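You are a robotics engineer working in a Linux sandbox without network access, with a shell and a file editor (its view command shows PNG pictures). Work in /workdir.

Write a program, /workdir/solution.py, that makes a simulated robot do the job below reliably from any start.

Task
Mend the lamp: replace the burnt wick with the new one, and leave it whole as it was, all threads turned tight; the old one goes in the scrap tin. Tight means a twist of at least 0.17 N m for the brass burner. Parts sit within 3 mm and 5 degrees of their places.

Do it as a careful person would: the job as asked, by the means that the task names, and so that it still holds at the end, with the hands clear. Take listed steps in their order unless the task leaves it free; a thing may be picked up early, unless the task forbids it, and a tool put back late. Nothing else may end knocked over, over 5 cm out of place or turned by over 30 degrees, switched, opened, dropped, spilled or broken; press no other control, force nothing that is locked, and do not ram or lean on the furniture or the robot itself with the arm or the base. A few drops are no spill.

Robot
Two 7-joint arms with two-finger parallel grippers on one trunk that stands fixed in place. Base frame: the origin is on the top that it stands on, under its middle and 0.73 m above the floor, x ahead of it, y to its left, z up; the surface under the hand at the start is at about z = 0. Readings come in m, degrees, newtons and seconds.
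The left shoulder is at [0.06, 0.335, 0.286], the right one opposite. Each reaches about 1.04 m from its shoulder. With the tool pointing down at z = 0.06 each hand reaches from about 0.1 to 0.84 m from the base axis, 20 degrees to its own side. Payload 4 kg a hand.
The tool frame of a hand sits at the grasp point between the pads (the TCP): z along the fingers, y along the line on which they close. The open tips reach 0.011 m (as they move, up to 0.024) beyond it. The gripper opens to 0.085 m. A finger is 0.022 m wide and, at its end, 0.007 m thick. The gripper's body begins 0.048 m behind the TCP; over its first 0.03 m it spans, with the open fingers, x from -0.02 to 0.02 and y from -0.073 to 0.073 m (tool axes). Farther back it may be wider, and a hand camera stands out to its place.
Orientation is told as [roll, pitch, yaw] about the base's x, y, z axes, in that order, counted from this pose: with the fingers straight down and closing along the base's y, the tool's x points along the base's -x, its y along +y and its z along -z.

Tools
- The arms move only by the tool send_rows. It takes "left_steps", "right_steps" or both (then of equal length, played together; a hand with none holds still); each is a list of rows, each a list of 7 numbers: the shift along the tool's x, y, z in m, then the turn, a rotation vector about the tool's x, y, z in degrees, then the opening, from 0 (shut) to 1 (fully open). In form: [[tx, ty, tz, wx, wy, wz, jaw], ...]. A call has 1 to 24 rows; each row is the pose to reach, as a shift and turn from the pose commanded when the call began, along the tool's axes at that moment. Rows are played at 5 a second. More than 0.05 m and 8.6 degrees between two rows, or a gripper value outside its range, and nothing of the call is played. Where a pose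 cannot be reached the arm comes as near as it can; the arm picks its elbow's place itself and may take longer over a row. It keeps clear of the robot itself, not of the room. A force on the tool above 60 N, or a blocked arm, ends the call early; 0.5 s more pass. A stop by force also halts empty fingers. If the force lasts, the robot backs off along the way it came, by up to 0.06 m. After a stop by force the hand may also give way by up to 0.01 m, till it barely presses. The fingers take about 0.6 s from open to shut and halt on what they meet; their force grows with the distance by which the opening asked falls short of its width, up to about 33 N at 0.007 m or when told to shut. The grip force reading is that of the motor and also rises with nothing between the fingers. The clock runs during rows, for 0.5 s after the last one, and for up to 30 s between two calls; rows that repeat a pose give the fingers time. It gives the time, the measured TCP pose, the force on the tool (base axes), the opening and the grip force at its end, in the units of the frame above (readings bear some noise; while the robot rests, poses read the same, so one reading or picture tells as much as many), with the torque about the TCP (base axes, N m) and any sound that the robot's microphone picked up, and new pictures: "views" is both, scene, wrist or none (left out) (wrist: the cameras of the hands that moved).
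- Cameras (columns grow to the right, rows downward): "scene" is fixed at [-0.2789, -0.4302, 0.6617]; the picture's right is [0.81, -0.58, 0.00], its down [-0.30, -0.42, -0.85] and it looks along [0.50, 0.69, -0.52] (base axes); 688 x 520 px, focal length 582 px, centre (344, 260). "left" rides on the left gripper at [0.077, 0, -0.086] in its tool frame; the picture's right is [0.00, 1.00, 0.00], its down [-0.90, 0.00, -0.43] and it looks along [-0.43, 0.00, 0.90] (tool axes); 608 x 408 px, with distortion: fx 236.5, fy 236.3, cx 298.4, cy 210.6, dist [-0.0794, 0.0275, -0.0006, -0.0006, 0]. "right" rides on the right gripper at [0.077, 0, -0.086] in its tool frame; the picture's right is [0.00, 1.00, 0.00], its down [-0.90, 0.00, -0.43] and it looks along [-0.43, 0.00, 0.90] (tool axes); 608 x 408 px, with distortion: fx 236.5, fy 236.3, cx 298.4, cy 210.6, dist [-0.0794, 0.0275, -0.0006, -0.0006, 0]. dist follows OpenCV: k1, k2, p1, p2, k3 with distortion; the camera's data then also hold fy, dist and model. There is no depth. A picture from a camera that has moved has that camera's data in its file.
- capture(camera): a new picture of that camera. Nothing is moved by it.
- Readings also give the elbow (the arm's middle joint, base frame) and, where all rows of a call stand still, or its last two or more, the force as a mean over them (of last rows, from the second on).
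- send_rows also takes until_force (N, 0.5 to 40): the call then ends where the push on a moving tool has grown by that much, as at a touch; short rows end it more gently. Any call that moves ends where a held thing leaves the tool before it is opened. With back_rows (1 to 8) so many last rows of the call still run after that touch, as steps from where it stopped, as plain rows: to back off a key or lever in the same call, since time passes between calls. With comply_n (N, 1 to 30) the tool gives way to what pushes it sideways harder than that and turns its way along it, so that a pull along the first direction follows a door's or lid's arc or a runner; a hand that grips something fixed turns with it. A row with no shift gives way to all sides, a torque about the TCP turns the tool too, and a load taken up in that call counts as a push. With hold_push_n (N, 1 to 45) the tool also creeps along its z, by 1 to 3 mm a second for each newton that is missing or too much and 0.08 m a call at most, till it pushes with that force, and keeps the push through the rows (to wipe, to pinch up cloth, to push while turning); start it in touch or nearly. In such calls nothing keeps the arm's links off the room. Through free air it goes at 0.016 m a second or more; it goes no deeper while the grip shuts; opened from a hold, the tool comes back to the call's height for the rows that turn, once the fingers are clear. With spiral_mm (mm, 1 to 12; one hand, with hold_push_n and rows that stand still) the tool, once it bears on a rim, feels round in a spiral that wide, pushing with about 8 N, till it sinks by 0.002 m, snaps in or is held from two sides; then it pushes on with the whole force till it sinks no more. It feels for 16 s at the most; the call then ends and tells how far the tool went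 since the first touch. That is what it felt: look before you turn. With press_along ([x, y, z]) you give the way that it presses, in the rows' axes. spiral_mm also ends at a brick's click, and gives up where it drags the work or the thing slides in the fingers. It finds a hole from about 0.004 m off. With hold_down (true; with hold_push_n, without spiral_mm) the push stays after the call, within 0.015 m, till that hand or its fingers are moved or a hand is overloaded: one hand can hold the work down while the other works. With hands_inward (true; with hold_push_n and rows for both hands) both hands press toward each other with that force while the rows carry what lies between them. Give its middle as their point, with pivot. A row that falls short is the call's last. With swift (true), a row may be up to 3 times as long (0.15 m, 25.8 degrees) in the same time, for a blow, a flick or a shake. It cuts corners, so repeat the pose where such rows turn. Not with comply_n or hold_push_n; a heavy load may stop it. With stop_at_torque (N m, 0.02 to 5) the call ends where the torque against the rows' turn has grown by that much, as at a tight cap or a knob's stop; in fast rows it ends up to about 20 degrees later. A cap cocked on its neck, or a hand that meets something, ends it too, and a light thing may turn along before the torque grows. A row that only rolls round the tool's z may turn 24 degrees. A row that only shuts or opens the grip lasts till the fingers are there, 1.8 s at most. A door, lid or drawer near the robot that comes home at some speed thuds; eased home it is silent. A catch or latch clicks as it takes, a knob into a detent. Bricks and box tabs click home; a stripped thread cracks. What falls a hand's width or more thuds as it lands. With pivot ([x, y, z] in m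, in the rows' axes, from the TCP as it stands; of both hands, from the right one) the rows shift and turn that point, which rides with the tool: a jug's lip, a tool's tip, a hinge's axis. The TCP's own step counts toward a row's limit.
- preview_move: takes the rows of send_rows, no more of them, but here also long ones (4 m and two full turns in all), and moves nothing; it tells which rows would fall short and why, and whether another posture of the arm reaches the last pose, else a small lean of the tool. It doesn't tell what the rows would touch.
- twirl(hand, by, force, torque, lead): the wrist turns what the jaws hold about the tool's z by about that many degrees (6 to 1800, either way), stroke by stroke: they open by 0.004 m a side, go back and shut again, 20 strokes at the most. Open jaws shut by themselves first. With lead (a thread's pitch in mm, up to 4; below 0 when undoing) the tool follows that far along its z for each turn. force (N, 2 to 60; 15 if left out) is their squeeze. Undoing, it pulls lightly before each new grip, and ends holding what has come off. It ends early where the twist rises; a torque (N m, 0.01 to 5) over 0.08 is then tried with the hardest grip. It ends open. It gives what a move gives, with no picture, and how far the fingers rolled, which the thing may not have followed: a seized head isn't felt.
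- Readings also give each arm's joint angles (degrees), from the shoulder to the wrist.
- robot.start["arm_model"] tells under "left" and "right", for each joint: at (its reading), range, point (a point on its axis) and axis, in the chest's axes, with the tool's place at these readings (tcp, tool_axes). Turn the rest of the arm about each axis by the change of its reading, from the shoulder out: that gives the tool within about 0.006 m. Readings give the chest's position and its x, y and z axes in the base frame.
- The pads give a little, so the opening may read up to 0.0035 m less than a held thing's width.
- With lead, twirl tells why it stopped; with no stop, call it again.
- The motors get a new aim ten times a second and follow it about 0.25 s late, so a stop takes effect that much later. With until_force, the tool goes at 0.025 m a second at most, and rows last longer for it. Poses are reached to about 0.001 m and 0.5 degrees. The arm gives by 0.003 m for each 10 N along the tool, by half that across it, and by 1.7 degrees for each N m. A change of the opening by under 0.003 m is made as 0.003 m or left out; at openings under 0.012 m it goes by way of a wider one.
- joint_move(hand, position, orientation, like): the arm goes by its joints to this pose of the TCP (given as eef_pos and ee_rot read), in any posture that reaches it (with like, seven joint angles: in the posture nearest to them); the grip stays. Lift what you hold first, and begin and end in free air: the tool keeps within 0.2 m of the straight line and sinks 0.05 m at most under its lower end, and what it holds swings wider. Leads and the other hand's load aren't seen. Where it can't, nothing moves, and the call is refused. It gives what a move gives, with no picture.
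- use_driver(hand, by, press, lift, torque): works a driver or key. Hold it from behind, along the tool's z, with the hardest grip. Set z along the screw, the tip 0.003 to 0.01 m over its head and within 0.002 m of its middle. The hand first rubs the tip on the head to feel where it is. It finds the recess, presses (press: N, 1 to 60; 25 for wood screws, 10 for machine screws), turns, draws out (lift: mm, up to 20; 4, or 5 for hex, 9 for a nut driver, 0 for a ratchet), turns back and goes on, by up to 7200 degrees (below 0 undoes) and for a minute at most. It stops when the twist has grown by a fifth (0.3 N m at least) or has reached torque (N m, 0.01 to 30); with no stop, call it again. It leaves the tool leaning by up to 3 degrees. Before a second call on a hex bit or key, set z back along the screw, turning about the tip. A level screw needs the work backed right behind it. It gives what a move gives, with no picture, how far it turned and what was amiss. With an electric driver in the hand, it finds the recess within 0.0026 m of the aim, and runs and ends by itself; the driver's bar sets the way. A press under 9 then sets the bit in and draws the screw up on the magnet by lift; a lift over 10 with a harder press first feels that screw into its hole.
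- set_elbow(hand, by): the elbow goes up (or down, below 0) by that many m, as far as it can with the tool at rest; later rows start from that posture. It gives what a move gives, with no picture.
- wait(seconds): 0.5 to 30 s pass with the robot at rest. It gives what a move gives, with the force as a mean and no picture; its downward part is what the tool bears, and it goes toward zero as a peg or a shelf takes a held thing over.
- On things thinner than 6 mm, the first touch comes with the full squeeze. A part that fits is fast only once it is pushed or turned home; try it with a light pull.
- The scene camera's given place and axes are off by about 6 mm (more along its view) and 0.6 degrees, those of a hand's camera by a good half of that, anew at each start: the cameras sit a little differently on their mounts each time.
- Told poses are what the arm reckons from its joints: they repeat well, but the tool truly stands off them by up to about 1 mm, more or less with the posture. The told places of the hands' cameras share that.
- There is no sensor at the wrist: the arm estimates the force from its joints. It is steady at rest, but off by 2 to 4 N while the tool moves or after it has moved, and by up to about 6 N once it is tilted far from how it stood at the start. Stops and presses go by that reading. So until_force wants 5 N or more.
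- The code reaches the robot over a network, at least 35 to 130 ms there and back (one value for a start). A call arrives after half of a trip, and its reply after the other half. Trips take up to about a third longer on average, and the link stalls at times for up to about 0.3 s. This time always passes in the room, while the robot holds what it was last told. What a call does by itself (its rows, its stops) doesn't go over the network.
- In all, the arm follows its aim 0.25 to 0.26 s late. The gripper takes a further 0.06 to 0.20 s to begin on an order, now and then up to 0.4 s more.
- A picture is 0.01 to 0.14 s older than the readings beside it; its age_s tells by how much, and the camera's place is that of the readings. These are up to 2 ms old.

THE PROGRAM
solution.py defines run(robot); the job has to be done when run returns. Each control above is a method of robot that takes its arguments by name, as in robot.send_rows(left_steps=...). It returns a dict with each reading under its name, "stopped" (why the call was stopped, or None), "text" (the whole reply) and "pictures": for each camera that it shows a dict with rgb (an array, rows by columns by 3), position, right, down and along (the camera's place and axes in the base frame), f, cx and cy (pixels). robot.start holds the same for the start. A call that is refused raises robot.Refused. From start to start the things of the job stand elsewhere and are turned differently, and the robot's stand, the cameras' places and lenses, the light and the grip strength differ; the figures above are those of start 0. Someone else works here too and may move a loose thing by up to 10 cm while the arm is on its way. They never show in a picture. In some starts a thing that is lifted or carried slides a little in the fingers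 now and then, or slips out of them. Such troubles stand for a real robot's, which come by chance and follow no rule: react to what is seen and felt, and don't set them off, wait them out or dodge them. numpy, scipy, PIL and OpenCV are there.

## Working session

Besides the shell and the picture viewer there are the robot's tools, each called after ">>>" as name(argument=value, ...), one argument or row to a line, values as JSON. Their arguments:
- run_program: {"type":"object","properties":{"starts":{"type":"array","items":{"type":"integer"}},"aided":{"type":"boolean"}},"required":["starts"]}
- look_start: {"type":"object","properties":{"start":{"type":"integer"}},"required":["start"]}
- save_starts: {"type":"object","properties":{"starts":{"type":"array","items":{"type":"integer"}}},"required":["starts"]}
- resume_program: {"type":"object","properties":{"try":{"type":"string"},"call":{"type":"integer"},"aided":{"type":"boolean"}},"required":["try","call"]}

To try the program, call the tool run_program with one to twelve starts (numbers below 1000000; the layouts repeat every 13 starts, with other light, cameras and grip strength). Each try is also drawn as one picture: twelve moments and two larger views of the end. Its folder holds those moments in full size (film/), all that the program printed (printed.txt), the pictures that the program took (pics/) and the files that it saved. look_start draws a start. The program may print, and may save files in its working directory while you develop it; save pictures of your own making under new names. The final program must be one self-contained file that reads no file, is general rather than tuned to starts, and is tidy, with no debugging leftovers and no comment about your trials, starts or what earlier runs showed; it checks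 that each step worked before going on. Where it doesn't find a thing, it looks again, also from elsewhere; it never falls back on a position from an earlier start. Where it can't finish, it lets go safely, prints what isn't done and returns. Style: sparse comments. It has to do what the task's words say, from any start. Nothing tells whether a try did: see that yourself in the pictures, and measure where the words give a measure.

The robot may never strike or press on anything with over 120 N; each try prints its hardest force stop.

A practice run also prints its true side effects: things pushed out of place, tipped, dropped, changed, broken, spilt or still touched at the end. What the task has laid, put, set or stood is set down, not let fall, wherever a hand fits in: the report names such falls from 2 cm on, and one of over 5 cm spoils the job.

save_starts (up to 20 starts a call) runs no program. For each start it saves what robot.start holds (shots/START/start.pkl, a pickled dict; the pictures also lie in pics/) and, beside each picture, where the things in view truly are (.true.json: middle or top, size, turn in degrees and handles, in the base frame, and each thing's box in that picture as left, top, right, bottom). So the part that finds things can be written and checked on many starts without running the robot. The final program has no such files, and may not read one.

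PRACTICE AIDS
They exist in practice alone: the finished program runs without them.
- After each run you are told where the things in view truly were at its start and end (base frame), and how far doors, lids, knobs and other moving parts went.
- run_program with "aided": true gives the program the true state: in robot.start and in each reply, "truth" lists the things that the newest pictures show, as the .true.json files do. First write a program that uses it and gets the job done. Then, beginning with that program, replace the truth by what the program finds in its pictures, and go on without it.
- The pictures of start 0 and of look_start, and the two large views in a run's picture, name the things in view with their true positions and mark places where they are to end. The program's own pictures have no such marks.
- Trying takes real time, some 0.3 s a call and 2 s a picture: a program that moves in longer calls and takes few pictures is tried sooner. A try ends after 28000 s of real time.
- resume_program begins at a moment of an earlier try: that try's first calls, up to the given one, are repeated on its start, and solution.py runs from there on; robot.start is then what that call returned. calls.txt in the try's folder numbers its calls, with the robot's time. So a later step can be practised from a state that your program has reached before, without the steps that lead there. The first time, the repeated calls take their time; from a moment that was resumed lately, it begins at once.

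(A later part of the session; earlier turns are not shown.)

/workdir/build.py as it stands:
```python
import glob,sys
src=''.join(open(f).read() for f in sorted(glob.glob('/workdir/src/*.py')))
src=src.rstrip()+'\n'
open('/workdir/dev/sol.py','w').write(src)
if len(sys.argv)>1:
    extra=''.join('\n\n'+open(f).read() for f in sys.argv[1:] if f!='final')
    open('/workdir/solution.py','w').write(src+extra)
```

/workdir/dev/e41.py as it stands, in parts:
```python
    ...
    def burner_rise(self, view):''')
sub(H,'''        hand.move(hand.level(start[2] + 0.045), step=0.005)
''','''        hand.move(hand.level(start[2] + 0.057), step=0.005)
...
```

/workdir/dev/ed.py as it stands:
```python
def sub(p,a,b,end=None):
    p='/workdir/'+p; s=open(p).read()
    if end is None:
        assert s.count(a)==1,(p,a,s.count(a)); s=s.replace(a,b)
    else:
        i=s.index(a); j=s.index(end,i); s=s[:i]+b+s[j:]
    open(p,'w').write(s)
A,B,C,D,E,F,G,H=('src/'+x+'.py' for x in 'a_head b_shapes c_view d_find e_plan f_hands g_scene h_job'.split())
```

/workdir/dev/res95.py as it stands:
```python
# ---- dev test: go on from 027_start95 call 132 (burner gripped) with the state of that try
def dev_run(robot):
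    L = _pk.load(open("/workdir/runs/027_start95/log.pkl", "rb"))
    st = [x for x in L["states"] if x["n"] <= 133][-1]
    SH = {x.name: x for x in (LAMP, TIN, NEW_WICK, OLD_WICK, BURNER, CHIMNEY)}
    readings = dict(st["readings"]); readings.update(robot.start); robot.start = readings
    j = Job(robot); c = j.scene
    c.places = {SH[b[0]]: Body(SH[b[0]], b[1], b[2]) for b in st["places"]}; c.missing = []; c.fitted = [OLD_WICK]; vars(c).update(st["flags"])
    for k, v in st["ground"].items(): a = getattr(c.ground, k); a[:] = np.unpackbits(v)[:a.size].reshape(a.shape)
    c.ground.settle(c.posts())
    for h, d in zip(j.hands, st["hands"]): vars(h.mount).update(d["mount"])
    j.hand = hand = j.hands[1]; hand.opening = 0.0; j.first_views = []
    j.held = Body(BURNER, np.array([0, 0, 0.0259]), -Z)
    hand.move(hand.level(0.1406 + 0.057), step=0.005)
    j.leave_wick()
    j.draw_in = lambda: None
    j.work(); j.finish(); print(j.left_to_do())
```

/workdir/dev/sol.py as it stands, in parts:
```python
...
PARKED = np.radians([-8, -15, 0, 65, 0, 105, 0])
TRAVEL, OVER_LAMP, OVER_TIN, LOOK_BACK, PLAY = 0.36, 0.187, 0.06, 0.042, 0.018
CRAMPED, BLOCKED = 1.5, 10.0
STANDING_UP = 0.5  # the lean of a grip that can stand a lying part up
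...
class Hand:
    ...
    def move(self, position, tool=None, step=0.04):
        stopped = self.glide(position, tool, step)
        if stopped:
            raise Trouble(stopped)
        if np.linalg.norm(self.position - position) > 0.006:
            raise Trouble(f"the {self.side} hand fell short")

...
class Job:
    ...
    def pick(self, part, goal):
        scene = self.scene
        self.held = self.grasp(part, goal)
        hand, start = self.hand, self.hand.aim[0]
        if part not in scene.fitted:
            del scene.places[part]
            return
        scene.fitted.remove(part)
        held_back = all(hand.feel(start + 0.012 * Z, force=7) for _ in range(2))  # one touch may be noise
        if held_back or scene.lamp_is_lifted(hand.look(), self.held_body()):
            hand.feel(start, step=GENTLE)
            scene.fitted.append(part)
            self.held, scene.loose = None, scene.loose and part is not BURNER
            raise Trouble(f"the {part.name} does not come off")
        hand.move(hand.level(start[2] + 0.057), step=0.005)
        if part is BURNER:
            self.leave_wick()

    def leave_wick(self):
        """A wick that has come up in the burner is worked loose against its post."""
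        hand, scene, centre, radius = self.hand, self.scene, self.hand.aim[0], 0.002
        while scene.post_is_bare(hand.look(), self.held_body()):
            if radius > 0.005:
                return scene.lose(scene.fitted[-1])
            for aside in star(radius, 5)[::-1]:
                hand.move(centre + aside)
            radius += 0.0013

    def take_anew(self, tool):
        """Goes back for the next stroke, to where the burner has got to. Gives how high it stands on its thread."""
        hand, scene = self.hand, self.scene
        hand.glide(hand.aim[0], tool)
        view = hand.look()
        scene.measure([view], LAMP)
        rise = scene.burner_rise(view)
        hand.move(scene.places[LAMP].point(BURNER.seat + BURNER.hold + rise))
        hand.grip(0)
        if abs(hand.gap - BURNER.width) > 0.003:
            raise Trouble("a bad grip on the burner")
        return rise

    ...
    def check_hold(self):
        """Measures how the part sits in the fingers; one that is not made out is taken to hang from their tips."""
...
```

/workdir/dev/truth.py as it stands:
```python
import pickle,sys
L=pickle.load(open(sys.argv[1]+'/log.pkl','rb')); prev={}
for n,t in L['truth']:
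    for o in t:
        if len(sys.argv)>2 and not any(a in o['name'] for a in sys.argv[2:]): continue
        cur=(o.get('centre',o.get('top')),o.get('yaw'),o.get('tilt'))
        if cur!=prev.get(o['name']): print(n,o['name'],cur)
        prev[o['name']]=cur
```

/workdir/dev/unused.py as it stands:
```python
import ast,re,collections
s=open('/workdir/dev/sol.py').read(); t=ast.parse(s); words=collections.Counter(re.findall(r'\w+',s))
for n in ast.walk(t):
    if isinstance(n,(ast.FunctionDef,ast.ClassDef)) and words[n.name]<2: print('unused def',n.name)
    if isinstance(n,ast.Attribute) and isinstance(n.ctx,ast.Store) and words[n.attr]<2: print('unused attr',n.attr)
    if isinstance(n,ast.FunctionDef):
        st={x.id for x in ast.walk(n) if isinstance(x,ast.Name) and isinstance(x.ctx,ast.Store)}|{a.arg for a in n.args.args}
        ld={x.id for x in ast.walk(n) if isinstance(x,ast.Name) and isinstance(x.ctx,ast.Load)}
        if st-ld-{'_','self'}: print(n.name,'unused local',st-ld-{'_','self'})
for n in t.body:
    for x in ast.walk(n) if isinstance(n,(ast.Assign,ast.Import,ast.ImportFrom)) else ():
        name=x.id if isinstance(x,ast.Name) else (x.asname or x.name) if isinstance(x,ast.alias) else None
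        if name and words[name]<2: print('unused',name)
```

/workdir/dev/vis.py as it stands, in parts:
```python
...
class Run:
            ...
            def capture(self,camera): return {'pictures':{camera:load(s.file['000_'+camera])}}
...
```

```bash
cd /workdir && sed -n 1,32p runs/031_start95/trace.txt | sed -E 's/ M \[[^]]*\]//' | cut -c1-150; python3 dev/truth.py runs/031_start95 "burnt wick" | head -5; git status 2>/dev/null | head -2; ls -la solution.py src/
```

```text
  [1] capture left
  [2] capture right
  [3] capture left
  [4] capture right
  [5] 228s send_ r n3  [0.1511, 0.0408, 0.197] [0.1, -0.3, -120.2] F [-1.0, 1.0, -0.4] gap 0.0491  
  [6] capture right
  [7] 228s send_ r n1  [0.1501, 0.0403, 0.197] [0.1, 0.0, -120.2] F [1.3, 3.0, -1.0] gap 0.0491  
  [8] 229s send_ r n1  [0.1514, 0.042, 0.1971] [0.1, -0.5, -120.2] F [-2.3, -1.5, -0.2] gap 0.0491  
  [9] 230s send_ r n1  [0.1519, 0.0396, 0.1979] [0.1, -0.2, -120.2] F [-2.0, 1.0, -0.6] gap 0.0491  
  [10] 230s send_ r n1  [0.1492, 0.0424, 0.1973] [0.1, -0.3, -120.1] F [-1.5, 0.8, -0.8] gap 0.0491  
  [11] 231s send_ r n1  [0.1527, 0.0408, 0.1966] [0.1, -0.3, -120.2] F [-2.2, 0.3, -0.8] gap 0.0491  
  [12] 232s send_ r n1  [0.1508, 0.0414, 0.1972] [0.1, -0.2, -120.2] F [-1.8, 0.5, -0.4] gap 0.0491  
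  [13] capture right
  [14] 233s send_ r n1  [0.1479, 0.0393, 0.1981] [0.1, -0.2, -120.2] F [-1.1, 1.3, -0.4] gap 0.0491  
  [15] 234s send_ r n1  [0.1525, 0.0444, 0.1974] [0.1, -0.3, -120.2] F [-0.5, 0.9, -0.1] gap 0.0491  
  [16] 234s send_ r n1  [0.152, 0.0378, 0.197] [0.1, -0.2, -120.2] F [-0.9, 1.5, 0.0] gap 0.0491  
  [17] 235s send_ r n1  [0.1481, 0.0433, 0.1974] [0.1, -0.3, -120.1] F [-1.1, 1.2, -0.6] gap 0.0491  
  [18] 236s send_ r n1  [0.1542, 0.041, 0.1973] [0.1, -0.3, -120.2] F [-0.4, 0.1, -0.1] gap 0.0491  
  [19] 236s send_ r n1  [0.1504, 0.0413, 0.1974] [0.1, -0.2, -120.1] F [0.1, 0.2, -0.4] gap 0.0491  
  [20] capture right
  [21] 237s send_ r n1  [0.1471, 0.039, 0.1974] [0.1, -0.2, -120.2] F [0.6, 0.8, 0.8] gap 0.0491  
  [22] 238s send_ r n1  [0.1521, 0.045, 0.197] [0.1, -0.5, -120.2] F [-1.5, -1.0, 0.3] gap 0.0491  
  [23] 239s send_ r n1  [0.1523, 0.0367, 0.1979] [0.1, -0.2, -120.2] F [-0.3, 1.2, -0.6] gap 0.0491  
  [24] 240s send_ r n1  [0.1471, 0.0438, 0.1969] [0.2, -0.3, -120.2] F [-0.6, -0.1, -0.8] gap 0.0491  
  [25] 240s send_ r n1  [0.1553, 0.041, 0.1976] [0.1, -0.3, -120.2] F [-1.0, 1.3, -1.4] gap 0.0491  
  [26] 241s send_ r n1  [0.1508, 0.0407, 0.1971] [0.1, -0.3, -120.2] F [0.1, 2.3, -1.4] gap 0.0491  
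  [27] capture right
> place t=241
  [28] preview right ok
  [29] 242s send_ r n1  [0.1507, 0.0402, 0.2123] [0.1, -0.3, -120.2] F [-0.4, 1.7, -1.6] gap 0.0491  
  [30] capture right
    fit ['030_right'] burner@[0.1506, 0.0402, 0.1864] ax[0.001, 0.005, 1.0] moved [-0.1, 0.1, -0.0] sup 0.15 
0 burnt wick ([0.151, 0.04, 0.144], 135.0, 0)
6 burnt wick ([0.151, 0.04, 0.155], 135.0, 0)
13 burnt wick ([0.151, 0.04, 0.143], 135.0, 0)
27 burnt wick ([0.151, 0.04, 0.143], 136.0, 0)
63 burnt wick ([0.15, 0.039, 0.155], 137.0, 0)
-rw-r--r-- 1 agent agent 90423 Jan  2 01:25 solution.py

src/:
total 108
drwxr-xr-x 2 agent agent  4096 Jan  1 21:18 .
drwxr-xr-x 9 agent agent  4096 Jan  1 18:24 ..
-rw-r--r-- 1 agent agent  1974 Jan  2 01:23 a_head.py
-rw-r--r-- 1 agent agent  6921 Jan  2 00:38 b_shapes.py
-rw-r--r-- 1 agent agent 12543 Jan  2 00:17 c_view.py
-rw-r--r-- 1 agent agent  5926 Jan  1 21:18 d_find.py
-rw-r--r-- 1 agent agent 13952 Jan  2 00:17 e_plan.py
-rw-r--r-- 1 agent agent  5177 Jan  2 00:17 f_hands.py
-rw-r--r-- 1 agent agent  8674 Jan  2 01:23 g_scene.py
-rw-r--r-- 1 agent agent 27523 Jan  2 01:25 h_job.py
```

```bash
cd /workdir && grep "^>\|^!!" runs/031_start95/trace.txt | grep -v "ways_to\|on_seat\|burner_rise\|refine\|calibr\|grasp\|lamp_is" | cut -c1-50 | tr '\n' ';'; cat > dev/e43.py <<'E'
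from ed import *
sub(H,'''start[2] + 0.057), step=0.005)''','''start[2] + 0.045), step=0.005)''')
sub(H,'''        hand, scene, centre, radius = self.hand, self.scene, self.hand.aim[0], 0.002
        while''','''        hand, scene = self.hand, self.scene
        _, body = self.check_hold()
        centre, radius = hand.aim[0] + (OVER_WICK - body.foot[2]) * Z, 0.002
        hand.move(centre, step=0.005)
        while''')
sub(E,'''TRAVEL, OVER_LAMP, OVER_TIN, LOOK_BACK, PLAY = 0.36, 0.187, 0.06, 0.042, 0.018
''','''TRAVEL, OVER_LAMP, OVER_WICK, OVER_TIN = 0.36, 0.187, 0.173, 0.06
LOOK_BACK, PLAY = 0.042, 0.018
''')
E
python3 dev/e43.py && sed -i '/hand.move(hand.level(0.1406/d' dev/res95.py && python3 build.py dev/trace.py dev/res95.py
```

```text
> place t=241;> set_down burner t=250;> survey t=257;> look_on_lamp t=257;> pick old wick tin t=264;> place tin t=286;> set_down old wick tin t=293;> shows_in_tin t=302;> pick new wick lamp t=302;> place lamp t=326;> fit_on new wick t=334;> pick burner lamp t=349;> place lamp t=372;> fit_on burner t=381;> tighten t=406;> pick chimney lamp t=501;> place lamp t=519;> fit_on chimney t=526;> finish t=537;
```

>>> resume_program(
  try="027_start95",
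  call=135,
  aided=true,
)

```text
start 95: the program ran to its end; ended at 346 s after 67 calls; force stops 0; side effects: paraffin burner on the floor; picture: runs/032_start95/film.png
truly, at the start (base frame, m): oil lamp base middle [0.151, 0.041, 0.081], turned 136.0 degrees; new wick middle [0.039, 0.216, 0.023], turned -168.0 degrees; glass chimney middle [0.151, 0.041, 0.203], turned 136.0 degrees; brass burner middle [0.151, 0.041, 0.135], turned 136.0 degrees; burnt wick middle [0.151, 0.041, 0.143], turned 136.0 degrees; paraffin scrap top [0.226, 0.296, 0.004], turned -112.0 degrees
truly, at the end (base frame, m): oil lamp base middle [0.151, 0.04, 0.081], turned 136.0 degrees; new wick middle [0.039, 0.216, 0.023], turned -168.0 degrees; glass chimney middle [0.239, -0.075, 0.075], turned 136.0 degrees; burnt wick middle [0.151, 0.04, 0.143], turned 138.0 degrees; paraffin scrap top [0.226, 0.296, 0.004], turned -112.0 degrees
Trying again: stopped in row 4 (right hand): the held thing left the tool; the commanded pose is now the measured one
~~~~~~~~~~~~^^^^^^^^^^^^^^^
  File "solution.py", line 1783, in dev_run
    j.work(); j.finish(); print(j.left_to_do())
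    ~~~~~~^^
  File "solution.py", line 1153, in work
    self.step()
    ~~~~~~~~~^^
  File "solution.py", line 1753, in _jstep
    _step(self)
    ~~~~~^^^^^^
  File "solution.py", line 1132, in step
    self.survey()
    ~~~~~~~~~~~^^
  File "solution.py", line 1730, in g
    r = f(self, *a, **k)
  File "solution.py", line 1256, in survey
    raise GiveUp("cannot find the " + " or the ".join(thing.name for thing in scene.missing))
<run_path>.GiveUp: cannot find the burner

clock 346 calls 67 cpu 8
```

```bash
cd /workdir && sed -n 1,40p runs/032_start95/trace.txt | sed -E 's/ M \[[^]]*\]//' | cut -c1-170; python3 dev/truth.py runs/032_start95 "burnt wick" "brass burner" | head -14
```

```text
  [1] capture left
  [2] capture right
  [3] capture left
  [4] capture right
  [5] capture right
    fit ['005_right'] burner@[0.1512, 0.0414, 0.1604] ax[0.0, 0.004, 1.0] moved [-0.0, 0.0, -0.0] sup 0.18 
    -> hold 005_right burner@[0.1514, 0.0416, 0.1478] ax[0.001, 0.004, 1.0] tcp at 0.0385 best 0.69 regrip
  [6] 228s send_ r n6  [0.1512, 0.0408, 0.2111] [0.1, -0.2, -120.2] F [-0.8, 1.5, -0.6] gap 0.0491  
  [7] capture right
  [8] 229s send_ r n1  [0.15, 0.0398, 0.2114] [0.2, -0.1, -120.2] F [1.4, 2.1, -1.1] gap 0.0491  
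  [9] 230s send_ r n1  [0.1513, 0.0425, 0.2109] [0.1, -0.3, -120.2] F [-1.0, 1.8, -0.3] gap 0.0491  
  [10] 231s send_ r n1  [0.1512, 0.0387, 0.2114] [0.1, -0.2, -120.2] F [-0.6, 2.0, -0.7] gap 0.0491  
  [11] 232s send_ r n1  [0.1494, 0.0423, 0.2112] [0.1, -0.3, -120.2] F [-0.5, 1.4, -0.6] gap 0.0491  
  [12] 232s send_ r n1  [0.1531, 0.0409, 0.2107] [0.1, -0.3, -120.2] F [-1.6, 1.5, -0.2] gap 0.0491  
  [13] 233s send_ r n1  [0.151, 0.0414, 0.2112] [0.1, -0.3, -120.2] F [-1.1, 1.8, 0.2] gap 0.0491  
  [14] capture right
> place t=233
  [15] preview right ok
  [16] 234s send_ r n1  [0.1508, 0.0412, 0.226] [0.1, -0.2, -120.2] F [-0.5, 1.3, -0.8] gap 0.0491  
  [17] capture right
    fit ['017_right'] burner@[0.1511, 0.0413, 0.1876] ax[0.001, 0.005, 1.0] moved [0.1, 0.1, 0.1] sup 0.69 
    -> hold 017_right burner@[0.1511, 0.0413, 0.1876] ax[0.001, 0.005, 1.0] tcp at 0.0384 best 0.69 regrip
  [18] 236s send_ r n4  [0.2115, 0.0365, 0.2252] [0.1, 0.0, -119.8] F [-1.5, 1.5, -0.2] gap 0.0179 STOP row 4 (right hand): the held thing left the tool 
!! Trouble stopped in row 4 (right hand): the held thing left the tool; the commanded pose is now the measured one
> recover t=236
  [19] 237s send_ r n1  [0.2115, 0.0365, 0.2252] [0.0, -0.1, -120.0] F [-1.0, 1.8, -0.5] gap 0.0  heard: thud
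  [20] 238s send_ r n1  [0.2115, 0.0365, 0.2252] [0.0, -0.1, -120.0] F [-0.8, 1.7, -0.3] gap 0.0402  heard: thud
  [21] 240s send_ r n4  [0.2113, 0.0364, 0.3599] [0.0, 0.0, -119.9] F [-0.7, 0.8, -0.4] gap 0.0402  
> survey t=240
> look_on_lamp t=240
> ways_to_hold burner@[0.1511, 0.0414, 0.115] ax[-0.0, 0.001, 1.0] t=240
    ways [(0.04, 'r'), (0.05, 'r'), (0.06, 'r'), (0.07, 'r'), (0.08, 'r')] cpu 0.1
  [22] 243s joint r   [0.1512, 0.0413, 0.3596] [0.0, -0.2, -60.1] F [-0.7, 0.3, 0.4] gap 0.0402  
  [23] preview right ok
  [24] 244s send_ r n1  [0.1512, 0.0413, 0.3596] [0.0, -0.2, -60.1] F [-0.6, 0.3, 0.3] gap 0.0686  
  [25] capture right
  [26] 246s send_ r n4  [0.1506, 0.0412, 0.2033] [-0.1, -0.3, -60.1] F [0.7, 1.5, 0.6] gap 0.0686  
  [27] capture right
    fit ['027_right'] lamp@[0.1507, 0.04, -0.0001] ax[-0.001, 0.003, 1.0] moved [-0.5, -1.2, -0.1] sup 0.81 
> on_seat burner t=246
0 brass burner ([0.151, 0.041, 0.171], -105.0, 0)
0 burnt wick ([0.151, 0.04, 0.144], 135.0, 0)
5 brass burner ([0.151, 0.041, 0.17], -105.0, 0)
5 burnt wick ([0.151, 0.04, 0.143], 135.0, 0)
7 brass burner ([0.151, 0.041, 0.196], -105.0, 0)
7 burnt wick ([0.151, 0.04, 0.169], 135.0, 0)
14 burnt wick ([0.151, 0.04, 0.143], 138.0, 0)
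17 brass burner ([0.151, 0.041, 0.21], -105.0, 0)
```

View /workdir/runs/032_start95/film.png

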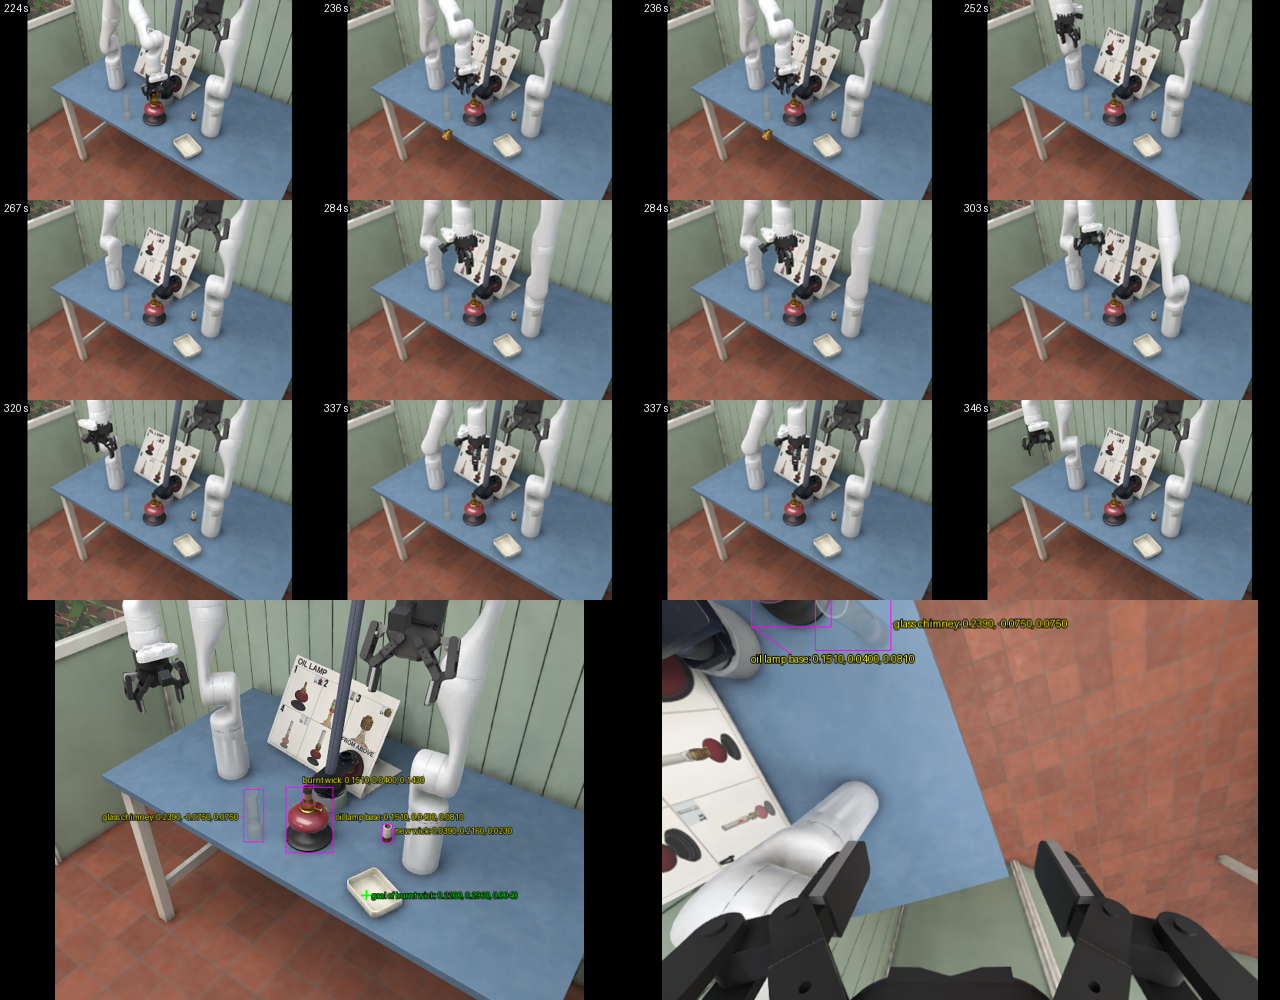

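```bash
cd /workdir && rm -rf tmp/src_028 && cp -r src tmp/src_028 && python3 build.py final && python3 dev/unused.py; wc solution.py; awk 'length>120' solution.py | wc -l; grep -n "_say\|trace.txt\|pickle\|open(\|truth" solution.py; grep -n "print(" solution.py; grep -n "#" solution.py | cut -c1-140; sed -n 1,30p solution.py; cp solution.py tmp/final_028.py
```

```text
unused def run
 1673  9697 82818 solution.py
0
1155:                print(f"Trying again: {trouble}")
1671:            print(f"Stopping: {reason}")
1673:    print("Not done: " + ", ".join(left) if left else "The lamp is mended.")
69:# ---------------------------------------------------------------- the things
209:# ---------------------------------------------------------------- pictures
447:# ---------------------------------------------------------------- finding things
561:# ---------------------------------------------------------------- arms and routes
568:STANDING_UP = 0.5  # the lean of a grip that can stand a lying part up
800:# ---------------------------------------------------------------- the robot's controls
920:# ---------------------------------------------------------------- what is where
1088:# ---------------------------------------------------------------- the job
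1107:    # ---- the course of the job
1187:    # ---- getting about
1271:    # ---- planning
1292:        if goal is TIN:  # fingers that hold the wick by its ends would wedge across the tin
1331:    # ---- taking hold
1427:        held_back = all(hand.feel(start + 0.012 * Z, force=7) for _ in range(2))  # one touch may be noise
1504:    # ---- carrying and letting go
1556:            elif body.middle[2] < on_table.middle[2] + 0.005:  # not yet lifted: another grip can be tried
1670:        except Exception as reason:  # whatever went wrong, the hands are still put away
"""Mend the oil lamp: chimney and burner off, wicks swapped, burner and chimney on."""
from contextlib import suppress
from dataclasses import dataclass, replace
from functools import cached_property
from operator import itemgetter

import cv2
import numpy as np
from scipy import ndimage
from scipy.linalg import block_diag
from scipy.spatial.transform import Rotation

X, Y, Z = np.eye(3)
DOWN = np.diag([-1.0, 1.0, -1.0])
FULL_GAP = 0.085


class Trouble(Exception):
    """A step did not work; the job looks again and carries on from what it finds."""


class GiveUp(Exception):
    """The job cannot be finished."""


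def unit(v):
    return v / np.maximum(np.linalg.norm(v, axis=-1, keepdims=True), 1e-12)


def turn(vectors):
```

>>> run_program(
  starts=[98,99,100,101,102,103,104,105,106,107,108,109],
)

```text
start 98: the program ran to its end; ended at 561 s after 340 calls; force stops 0; side effects: none; picture: runs/033_start98/film.png
truly, at the start (base frame, m): oil lamp base middle [0.208, 0.181, 0.081], turned -126.0 degrees; new wick middle [0.016, 0.131, 0.023], turned -67.0 degrees; glass chimney middle [0.208, 0.181, 0.203], turned -126.0 degrees; brass burner middle [0.208, 0.181, 0.135], turned -126.0 degrees; burnt wick middle [0.208, 0.181, 0.143], turned -126.0 degrees; paraffin scrap top [0.135, -0.1, 0.004], turned -96.0 degrees; lamp leaflet middle [0.304, 0.513, 0.133], turned -76.0 degrees
truly, at the end (base frame, m): oil lamp base middle [0.21, 0.181, 0.081], turned -132.0 degrees; new wick middle [0.211, 0.181, 0.143], turned -80.0 degrees; glass chimney middle [0.211, 0.181, 0.203], turned -89.0 degrees; brass burner middle [0.21, 0.181, 0.135], turned 30.0 degrees; burnt wick middle [0.135, -0.101, 0.027], turned 9.0 degrees; paraffin scrap top [0.135, -0.1, 0.004], turned -96.0 degrees
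The lamp is mended.

start 99: the program ran to its end; ended at 585 s after 322 calls; force stops 0; side effects: none; picture: runs/033_start99/film.png
truly, at the start (base frame, m): oil lamp base middle [0.142, 0.189, 0.081], turned -93.0 degrees; glass chimney middle [0.142, 0.189, 0.203], turned -93.0 degrees; brass burner middle [0.142, 0.189, 0.135], turned -93.0 degrees; burnt wick middle [0.142, 0.189, 0.143], turned -93.0 degrees; paraffin scrap top [0.135, -0.1, 0.004], turned -96.0 degrees; lamp leaflet middle [0.453, 0.419, 0.133], turned -105.0 degrees
truly, at the end (base frame, m): oil lamp base middle [0.142, 0.189, 0.081], turned -94.0 degrees; new wick middle [0.142, 0.188, 0.143], turned -28.0 degrees; glass chimney middle [0.142, 0.189, 0.203], turned -93.0 degrees; brass burner middle [0.142, 0.189, 0.135], turned -114.0 degrees; burnt wick middle [0.135, -0.1, 0.027], turned -9.0 degrees; paraffin scrap top [0.135, -0.1, 0.004], turned -96.0 degrees
The lamp is mended.

start 100: the program ran to its end; ended at 570 s after 348 calls; force stops 0; side effects: none; picture: runs/033_start100/film.png
truly, at the start (base frame, m): oil lamp base middle [0.153, 0.079, 0.081], turned -129.0 degrees; new wick middle [0.048, -0.164, 0.023], turned -17.0 degrees; glass chimney middle [0.153, 0.079, 0.203], turned -129.0 degrees; brass burner middle [0.153, 0.079, 0.135], turned -129.0 degrees; burnt wick middle [0.153, 0.079, 0.143], turned -129.0 degrees; paraffin scrap top [0.178, -0.177, 0.004], turned -6.0 degrees; lamp leaflet middle [0.458, 0.259, 0.133], turned -84.0 degrees; scrap tin middle [0.178, -0.177, 0.013], turned -6.0 degrees
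truly, at the end (base frame, m): oil lamp base middle [0.153, 0.08, 0.081], turned -130.0 degrees; new wick middle [0.153, 0.08, 0.143], turned -18.0 degrees; glass chimney middle [0.153, 0.08, 0.203], turned -89.0 degrees; brass burner middle [0.153, 0.08, 0.135], turned 75.0 degrees; burnt wick middle [0.178, -0.177, 0.027], turned -129.0 degrees; paraffin scrap top [0.178, -0.177, 0.004], turned -6.0 degrees
The lamp is mended.

start 101: the program ran to its end; ended at 581 s after 339 calls; force stops 0; side effects: none; picture: runs/033_start101/film.png
truly, at the start (base frame, m): oil lamp base middle [0.328, -0.057, 0.081], turned -85.0 degrees; new wick middle [0.158, -0.121, 0.023], turned -114.0 degrees; glass chimney middle [0.328, -0.057, 0.203], turned -85.0 degrees; brass burner middle [0.328, -0.057, 0.135], turned -85.0 degrees; burnt wick middle [0.328, -0.057, 0.143], turned -85.0 degrees; paraffin scrap top [0.02, -0.17, 0.004], turned 73.0 degrees; lamp leaflet middle [0.292, 0.341, 0.133], turned -80.0 degrees
truly, at the end (base frame, m): oil lamp base middle [0.328, -0.057, 0.081], turned -94.0 degrees; new wick middle [0.327, -0.057, 0.143], turned -82.0 degrees; glass chimney middle [0.328, -0.056, 0.203], turned -85.0 degrees; brass burner middle [0.328, -0.057, 0.135], turned 61.0 degrees; burnt wick middle [0.02, -0.17, 0.027], turned -125.0 degrees; paraffin scrap top [0.02, -0.17, 0.004], turned 73.0 degrees
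The lamp is mended.

start 102: the program ran to its end; ended at 784 s after 414 calls; force stops 0; side effects: none; picture: runs/033_start102/film.png
truly, at the start (base frame, m): oil lamp base middle [0.135, 0.187, 0.081], turned -68.0 degrees; new wick middle [0.208, -0.036, 0.023], turned -48.0 degrees; glass chimney middle [0.135, 0.187, 0.203], turned -68.0 degrees; brass burner middle [0.135, 0.187, 0.135], turned -68.0 degrees; burnt wick middle [0.135, 0.187, 0.143], turned -68.0 degrees; lamp leaflet middle [0.379, 0.278, 0.133], turned -76.0 degrees
truly, at the end (base frame, m): oil lamp base middle [0.135, 0.186, 0.081], turned -75.0 degrees; new wick middle [0.135, 0.187, 0.143], turned -15.0 degrees; glass chimney middle [0.134, 0.186, 0.203], turned -68.0 degrees; brass burner middle [0.135, 0.186, 0.135], turned 14.0 degrees; burnt wick middle [0.135, -0.201, 0.027], turned 67.0 degrees; paraffin scrap top [0.135, -0.2, 0.004], turned -96.0 degrees
Trying again: stopped in row 4 (right hand): the held thing left the tool; the commanded pose is now the measured one
Trying again: stopped in row 5 (right hand): the held thing left the tool; the commanded pose is now the measured one
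The lamp is mended.

start 103: the program ran to its end; ended at 599 s after 379 calls; force stops 0; side effects: none; picture: runs/033_start103/film.png
truly, at the start (base frame, m): oil lamp base middle [0.141, 0.033, 0.081], turned -70.0 degrees; new wick middle [0.24, -0.162, 0.023], turned 161.0 degrees; glass chimney middle [0.141, 0.033, 0.203], turned -70.0 degrees; brass burner middle [0.141, 0.033, 0.135], turned -70.0 degrees; burnt wick middle [0.141, 0.033, 0.143], turned -70.0 degrees; paraffin scrap top [0.067, -0.148, 0.004], turned -2.0 degrees; lamp leaflet middle [0.462, 0.258, 0.133], turned -107.0 degrees
truly, at the end (base frame, m): oil lamp base middle [0.142, 0.033, 0.081], turned -70.0 degrees; new wick middle [0.142, 0.033, 0.143], turned -159.0 degrees; glass chimney middle [0.142, 0.032, 0.203], turned -31.0 degrees; brass burner middle [0.142, 0.033, 0.135], turned 50.0 degrees; burnt wick middle [0.067, -0.148, 0.027], turned -70.0 degrees; paraffin scrap top [0.067, -0.148, 0.004], turned -2.0 degrees
Trying again: the new wick has moved
The lamp is mended.

start 104: the program ran to its end; ended at 566 s after 322 calls; force stops 0; side effects: none; picture: runs/033_start104/film.png
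truly, at the start (base frame, m): oil lamp base middle [0.122, 0.166, 0.081], turned -65.0 degrees; new wick middle [0.242, 0.047, 0.023], turned 43.0 degrees; glass chimney middle [0.122, 0.166, 0.203], turned -65.0 degrees; brass burner middle [0.122, 0.166, 0.135], turned -65.0 degrees; burnt wick middle [0.122, 0.166, 0.143], turned -65.0 degrees; paraffin scrap top [0.193, -0.07, 0.004], turned -56.0 degrees; lamp leaflet middle [0.454, 0.275, 0.133], turned -99.0 degrees
truly, at the end (base frame, m): oil lamp base middle [0.122, 0.167, 0.081], turned -71.0 degrees; new wick middle [0.123, 0.168, 0.143], turned 122.0 degrees; glass chimney middle [0.122, 0.168, 0.203], turned 113.0 degrees; brass burner middle [0.122, 0.167, 0.135], turned -134.0 degrees; burnt wick middle [0.193, -0.07, 0.027], turned -65.0 degrees; paraffin scrap top [0.193, -0.07, 0.004], turned -56.0 degrees
The lamp is mended.

start 105: the program ran to its end; ended at 569 s after 338 calls; force stops 0; side effects: none; picture: runs/033_start105/film.png
truly, at the start (base frame, m): oil lamp base middle [0.245, 0.257, 0.081], turned -136.0 degrees; new wick middle [0.128, 0.081, 0.023], turned 145.0 degrees; glass chimney middle [0.245, 0.257, 0.203], turned -136.0 degrees; brass burner middle [0.245, 0.257, 0.135], turned -136.0 degrees; burnt wick middle [0.245, 0.257, 0.143], turned -136.0 degrees; paraffin scrap top [0.054, 0.191, 0.004], turned -69.0 degrees; lamp leaflet middle [0.342, 0.64, 0.133], turned -109.0 degrees
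truly, at the end (base frame, m): oil lamp base middle [0.245, 0.257, 0.081], turned -143.0 degrees; new wick middle [0.246, 0.257, 0.143], turned 133.0 degrees; glass chimney middle [0.246, 0.257, 0.203], turned -51.0 degrees; brass burner middle [0.245, 0.257, 0.135], turned 102.0 degrees; burnt wick middle [0.052, 0.195, 0.027], turned -95.0 degrees; paraffin scrap top [0.054, 0.191, 0.004], turned -69.0 degrees
The lamp is mended.

start 106: the program ran to its end; ended at 610 s after 343 calls; force stops 0; side effects: none; picture: runs/033_start106/film.png
truly, at the start (base frame, m): oil lamp base middle [0.13, 0.139, 0.081], turned -127.0 degrees; new wick middle [0.169, -0.094, 0.023], turned -83.0 degrees; glass chimney middle [0.13, 0.139, 0.203], turned -127.0 degrees; brass burner middle [0.13, 0.139, 0.135], turned -127.0 degrees; burnt wick middle [0.13, 0.139, 0.143], turned -127.0 degrees; paraffin scrap top [0.135, -0.2, 0.004], turned -96.0 degrees; lamp leaflet middle [0.449, 0.289, 0.133], turned -105.0 degrees
truly, at the end (base frame, m): oil lamp base middle [0.13, 0.139, 0.081], turned -127.0 degrees; new wick middle [0.13, 0.139, 0.143], turned -84.0 degrees; glass chimney middle [0.13, 0.139, 0.203], turned -87.0 degrees; brass burner middle [0.13, 0.139, 0.135], turned 37.0 degrees; burnt wick middle [0.135, -0.202, 0.027], turned 8.0 degrees; paraffin scrap top [0.135, -0.2, 0.004], turned -96.0 degrees
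Trying again: the new wick has moved
The lamp is mended.

start 107: the program ran to its end; ended at 566 s after 337 calls; force stops 0; side effects: none; picture: runs/033_start107/film.png
truly, at the start (base frame, m): oil lamp base middle [0.172, 0.213, 0.081], turned -99.0 degrees; new wick middle [0.137, 0.011, 0.023], turned -180.0 degrees; glass chimney middle [0.172, 0.213, 0.203], turned -99.0 degrees; brass burner middle [0.172, 0.213, 0.135], turned -99.0 degrees; burnt wick middle [0.172, 0.213, 0.143], turned -99.0 degrees; paraffin scrap top [0.135, -0.2, 0.004], turned -96.0 degrees; lamp leaflet middle [0.439, 0.427, 0.133], turned -95.0 degrees
truly, at the end (base frame, m): oil lamp base middle [0.172, 0.214, 0.081], turned -99.0 degrees; new wick middle [0.173, 0.213, 0.143], turned 95.0 degrees; glass chimney middle [0.172, 0.213, 0.203], turned -99.0 degrees; brass burner middle [0.172, 0.214, 0.135], turned 65.0 degrees; burnt wick middle [0.135, -0.2, 0.027], turned 36.0 degrees; paraffin scrap top [0.135, -0.2, 0.004], turned -96.0 degrees
The lamp is mended.

start 108: the program ran to its end; ended at 568 s after 334 calls; force stops 0; side effects: none; picture: runs/033_start108/film.png
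truly, at the start (base frame, m): oil lamp base middle [0.151, 0.041, 0.081], turned 136.0 degrees; new wick middle [0.039, 0.216, 0.023], turned -168.0 degrees; glass chimney middle [0.151, 0.041, 0.203], turned 136.0 degrees; brass burner middle [0.151, 0.041, 0.135], turned 136.0 degrees; burnt wick middle [0.151, 0.041, 0.143], turned 136.0 degrees; paraffin scrap top [0.226, 0.296, 0.004], turned -112.0 degrees
truly, at the end (base frame, m): oil lamp base middle [0.151, 0.042, 0.081], turned 129.0 degrees; new wick middle [0.152, 0.041, 0.143], turned -175.0 degrees; glass chimney middle [0.152, 0.041, 0.203], turned 136.0 degrees; brass burner middle [0.151, 0.042, 0.135], turned 25.0 degrees; burnt wick middle [0.226, 0.296, 0.027], turned 136.0 degrees; paraffin scrap top [0.226, 0.296, 0.004], turned -112.0 degrees
The lamp is mended.

start 109: the program ran to its end; ended at 557 s after 334 calls; force stops 0; side effects: none; picture: runs/033_start109/film.png
truly, at the start (base frame, m): oil lamp base middle [0.176, 0.165, 0.081], turned -95.0 degrees; new wick middle [0.161, 0.056, 0.023], turned -25.0 degrees; glass chimney middle [0.176, 0.165, 0.203], turned -95.0 degrees; brass burner middle [0.176, 0.165, 0.135], turned -95.0 degrees; burnt wick middle [0.176, 0.165, 0.143], turned -95.0 degrees; paraffin scrap top [0.135, -0.1, 0.004], turned -96.0 degrees; lamp leaflet middle [0.41, 0.438, 0.133], turned -77.0 degrees
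truly, at the end (base frame, m): oil lamp base middle [0.176, 0.165, 0.081], turned -96.0 degrees; new wick middle [0.176, 0.165, 0.143], turned -154.0 degrees; glass chimney middle [0.177, 0.165, 0.203], turned -95.0 degrees; brass burner middle [0.176, 0.165, 0.135], turned 107.0 degrees; burnt wick middle [0.135, -0.1, 0.027], turned 41.0 degrees; paraffin scrap top [0.135, -0.1, 0.004], turned -96.0 degrees
The lamp is mended.
```

```bash
cd /workdir && cmp solution.py tmp/final_028.py && echo same; ls runs/033_start102; ls runs/033_start102/film; for s in 103 106 107; do echo "== $s"; grep -n joint_move runs/033_start$s/calls.txt | tail -4 | tr '\n' ';'; echo; done; tail -62 runs/033_start107/calls.txt | awk '{printf "%s %s %s; ", $1,$2,substr($4,1,5)}'
```

```text
same
calls.txt
film
film.png
pics
printed.txt
solution.py
00_0s.png
01_34s.png
02_62s.png
03_114s.png
04_151s.png
05_193s.png
06_241s.png
07_301s.png
08_374s.png
09_523s.png
10_653s.png
11_784s.png
== 103
237:237 382.5 s joint_move;263:263 422.0 s joint_move;313:313 517.5 s joint_move;379:379 598.6 s joint_move;
== 106
266:266 468.4 s joint_move;316:316 571.0 s joint_move;342:342 607.0 s joint_move;343:343 610.0 s joint_move;
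== 107
253:253 421.5 s joint_move;310:310 529.4 s joint_move;336:336 562.9 s joint_move;337:337 565.8 s joint_move;
276 462.9 send_; 277 463.9 send_; 278 466.6 send_; 279 466.7 captu; 280 467.6 send_; 281 469.5 send_; 282 474.0 send_; 283 475.0 send_; 284 478.4 send_; 285 478.4 captu; 286 479.4 send_; 287 481.0 send_; 288 486.4 send_; 289 487.6 send_; 290 490.9 send_; 291 491.0 captu; 292 491.9 send_; 293 493.4 send_; 294 498.7 send_; 295 500.3 send_; 296 503.7 send_; 297 503.8 captu; 298 504.7 send_; 299 506.4 send_; 300 512.0 send_; 301 513.6 send_; 302 514.6 send_; 303 517.3 send_; 304 517.4 captu; 305 518.3 send_; 306 520.0 send_; 307 521.5 send_; 308 522.8 send_; 309 527.1 send_; 310 529.4 joint; 311 529.5 previ; 312 530.6 send_; 313 530.7 captu; 314 532.6 send_; 315 532.7 captu; 316 533.5 send_; 317 537.3 send_; 318 537.4 captu; 319 538.9 send_; 320 539.0 previ; 321 540.0 send_; 322 540.1 captu; 323 541.5 send_; 324 542.6 send_; 325 544.8 send_; 326 546.0 send_; 327 546.1 captu; 328 547.5 send_; 329 550.3 send_; 330 555.8 send_; 331 556.8 send_; 332 558.1 send_; 333 558.2 captu; 334 559.2 send_; 335 560.2 send_; 336 562.9 joint; 337 565.8 joint; 
```

View /workdir/runs/033_start102/film.png

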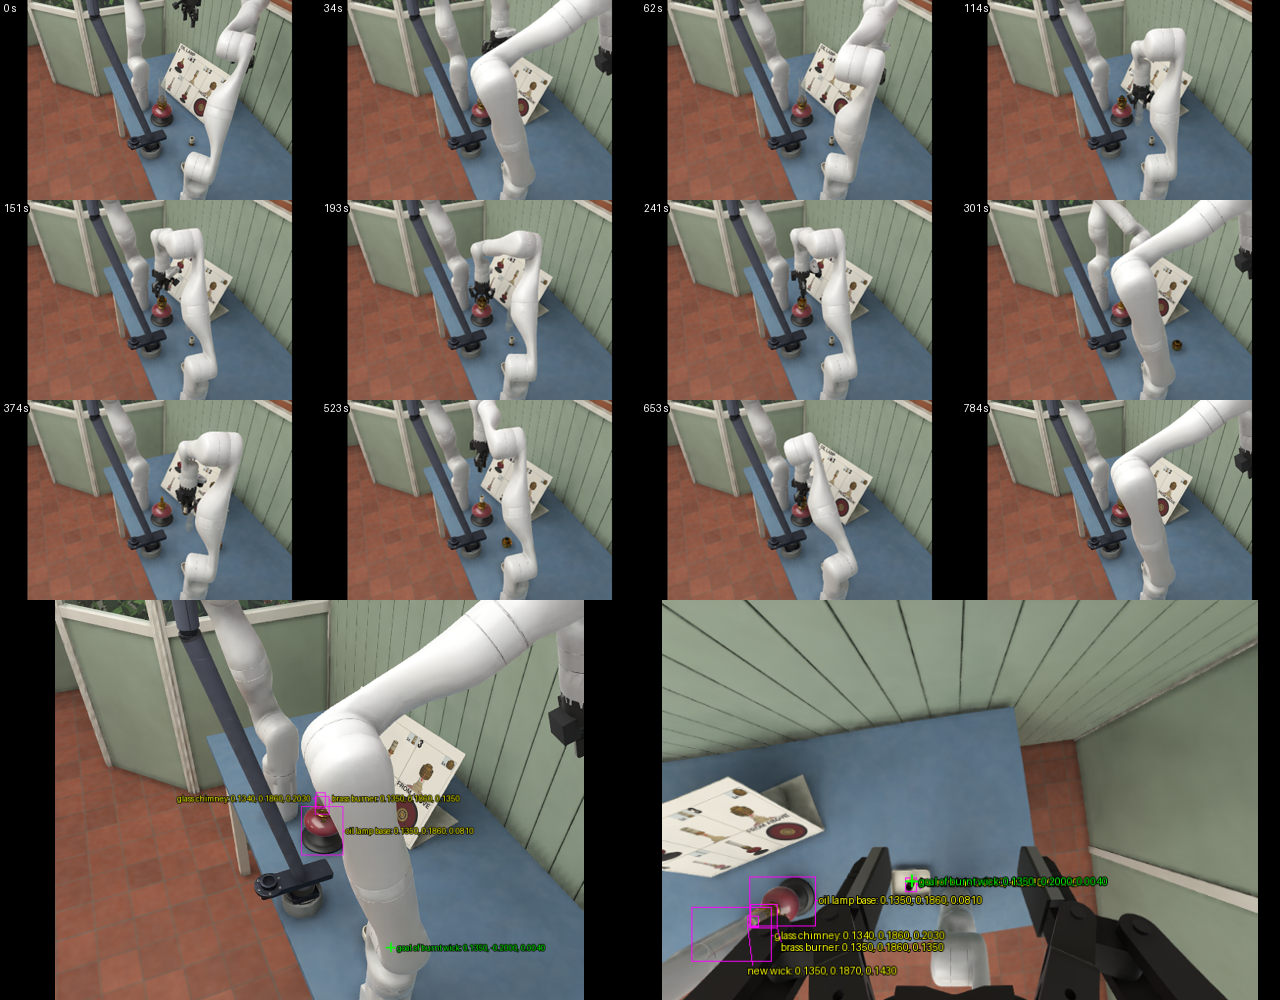

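```bash
cd /workdir && cat > solution.py <<'E'
def run(robot):
    s = robot.start
    side = min(("left", "right"), key=lambda h: s[h + "_eef_pos"][2])
    go = lambda rows: robot.send_rows(**{side + "_steps": rows})
    twist = lambda: robot.wait(seconds=2)[side + "_moment"][2]
    def yaws():
        t = {o["name"]: o["yaw"] for o in robot.capture(camera=side).get("truth", [])}
        return t.get("brass burner"), t.get("oil lamp base")
    print(side, s[side + "_eef_pos"], s[side + "_finger_gap"], "burner, lamp yaw", yaws())
    go([[0, 0, 0, 0, 0, 0, 0]]); zero = twist()
    for k in range(4):
        go([[0, 0, 0.0017 * (k == 0), 0, 0, a, 0] for a in (0, 1, 2)])
        print("turned", 2 * k + 2, "twist", round(twist() - zero, 2))
    go([[0, 0, 0, 0, 0, 0, 0.8]])
    print("burner, lamp yaw", yaws())
E
ls runs/033_start102/pics | grep png | sed -n 28,62p | tr '\n' ' '; awk '$2>235 && $2<460 {printf "%s:%d%s ", $1,$2,substr($4,1,1)}' runs/033_start102/calls.txt
```

```text
096_right.png 100_right.png 106_right.png 113_right.png 120_right.png 127_right.png 134_right.png 141_right.png 151_right.png 154_right.png 157_right.png 160_right.png 162_right.png 164_right.png 168_right.png 173_right.png 180_right.png 188_left.png 192_left.png 195_left.png 199_left.png 201_left.png 204_left.png 208_left.png 212_left.png 217_left.png 224_left.png 232_right.png 234_right.png 236_right.png 239_right.png 243_right.png 249_right.png 257_right.png 262_right.png 123:237j 124:237p 125:238s 126:238c 127:241s 128:241c 129:242s 130:245s 131:246c 132:247s 133:249s 134:249c 135:251s 136:251c 137:253s 138:253c 139:254p 140:254s 141:255c 142:257s 143:259s 144:261s 145:262s 146:263c 147:264s 148:266s 149:268s 150:269s 151:271s 152:271c 153:281s 154:283j 155:286j 156:290j 157:290p 158:291s 159:291c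 160:297s 161:301s 162:301c 163:301p 164:303s 165:303c 166:306s 167:306p 168:308s 169:309c 170:311s 171:311c 172:312s 173:315s 174:315c 175:317s 176:318s 177:318c 178:320s 179:321p 180:322s 181:322c 182:324s 183:326s 184:328s 185:330s 186:330c 187:332s 188:335s 189:337s 190:338s 191:340s 192:340c 193:345s 194:351j 195:355j 196:358j 197:359p 198:360s 199:360c 200:362s 201:362c 202:364s 203:364c 204:364s 205:368s 206:368c 207:369s 208:369p 209:372s 210:372c 211:374s 212:376s 213:377s 214:378s 215:379c 216:381s 217:383s 218:388s 219:392s 220:394s 221:395s 222:395c 223:400s 224:402j 225:402p 226:404s 227:404c 228:406s 229:406c 230:407s 231:411s 232:411c 233:413s 234:413p 235:414s 236:415s 237:417s 238:419s 239:425j 240:425p 241:426s 242:426c 243:427s 244:428c 245:429s 246:443j 247:444s 248:444c 249:449j 250:450s 251:450c 252:454j 253:455s 254:455c 255:458j 
```

>>> resume_program(
  try="033_start107",
  call=308,
  aided=true,
)

```text
start 107: the program ran to its end; ended at 543 s after 13 calls; force stops 0; side effects: none; picture: runs/034_start107/film.png
truly, at the start (base frame, m): oil lamp base middle [0.172, 0.213, 0.081], turned -99.0 degrees; new wick middle [0.137, 0.011, 0.023], turned -180.0 degrees; glass chimney middle [0.172, 0.213, 0.203], turned -99.0 degrees; brass burner middle [0.172, 0.213, 0.135], turned -99.0 degrees; burnt wick middle [0.172, 0.213, 0.143], turned -99.0 degrees; paraffin scrap top [0.135, -0.2, 0.004], turned -96.0 degrees; lamp leaflet middle [0.439, 0.427, 0.133], turned -95.0 degrees
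truly, at the end (base frame, m): oil lamp base middle [0.172, 0.214, 0.081], turned -102.0 degrees; new wick middle [0.173, 0.214, 0.143], turned 92.0 degrees; glass chimney middle [0.255, 0.03, 0.075], turned -99.0 degrees; brass burner middle [0.172, 0.214, 0.135], turned 60.0 degrees; burnt wick middle [0.135, -0.2, 0.027], turned 36.0 degrees; paraffin scrap top [0.135, -0.2, 0.004], turned -96.0 degrees; lamp leaflet middle [0.439, 0.427, 0.133], turned -95.0 degrees; scrap tin middle [0.135, -0.2, 0.013], turned -96.0 degrees
right [0.1727, 0.2138, 0.1366] 0.0687 burner, lamp yaw (65.0, -99.0)
turned 2 twist 0.26
turned 4 twist 0.46
turned 6 twist 0.32
turned 8 twist 0.32
burner, lamp yaw (60.0, -102.0)
```

>>> resume_program(
  try="033_start106",
  call=314,
  aided=true,
)

```text
start 106: the program ran to its end; ended at 584 s after 13 calls; force stops 0; side effects: none; picture: runs/035_start106/film.png
truly, at the start (base frame, m): oil lamp base middle [0.13, 0.139, 0.081], turned -127.0 degrees; new wick middle [0.169, -0.094, 0.023], turned -83.0 degrees; glass chimney middle [0.13, 0.139, 0.203], turned -127.0 degrees; brass burner middle [0.13, 0.139, 0.135], turned -127.0 degrees; burnt wick middle [0.13, 0.139, 0.143], turned -127.0 degrees; paraffin scrap top [0.135, -0.2, 0.004], turned -96.0 degrees; lamp leaflet middle [0.449, 0.289, 0.133], turned -105.0 degrees
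truly, at the end (base frame, m): oil lamp base middle [0.129, 0.14, 0.081], turned -131.0 degrees; new wick middle [0.129, 0.14, 0.143], turned -88.0 degrees; glass chimney middle [0.239, 0.015, 0.075], turned -127.0 degrees; brass burner middle [0.129, 0.14, 0.135], turned 30.0 degrees; burnt wick middle [0.135, -0.202, 0.027], turned 8.0 degrees; paraffin scrap top [0.135, -0.2, 0.004], turned -96.0 degrees; lamp leaflet middle [0.449, 0.289, 0.133], turned -105.0 degrees; scrap tin middle [0.135, -0.2, 0.013], turned -96.0 degrees
right [0.1308, 0.1392, 0.137] 0.0693 burner, lamp yaw (37.0, -127.0)
turned 2 twist 0.27
turned 4 twist 0.34
turned 6 twist 0.29
turned 8 twist 0.27
burner, lamp yaw (30.0, -131.0)
```

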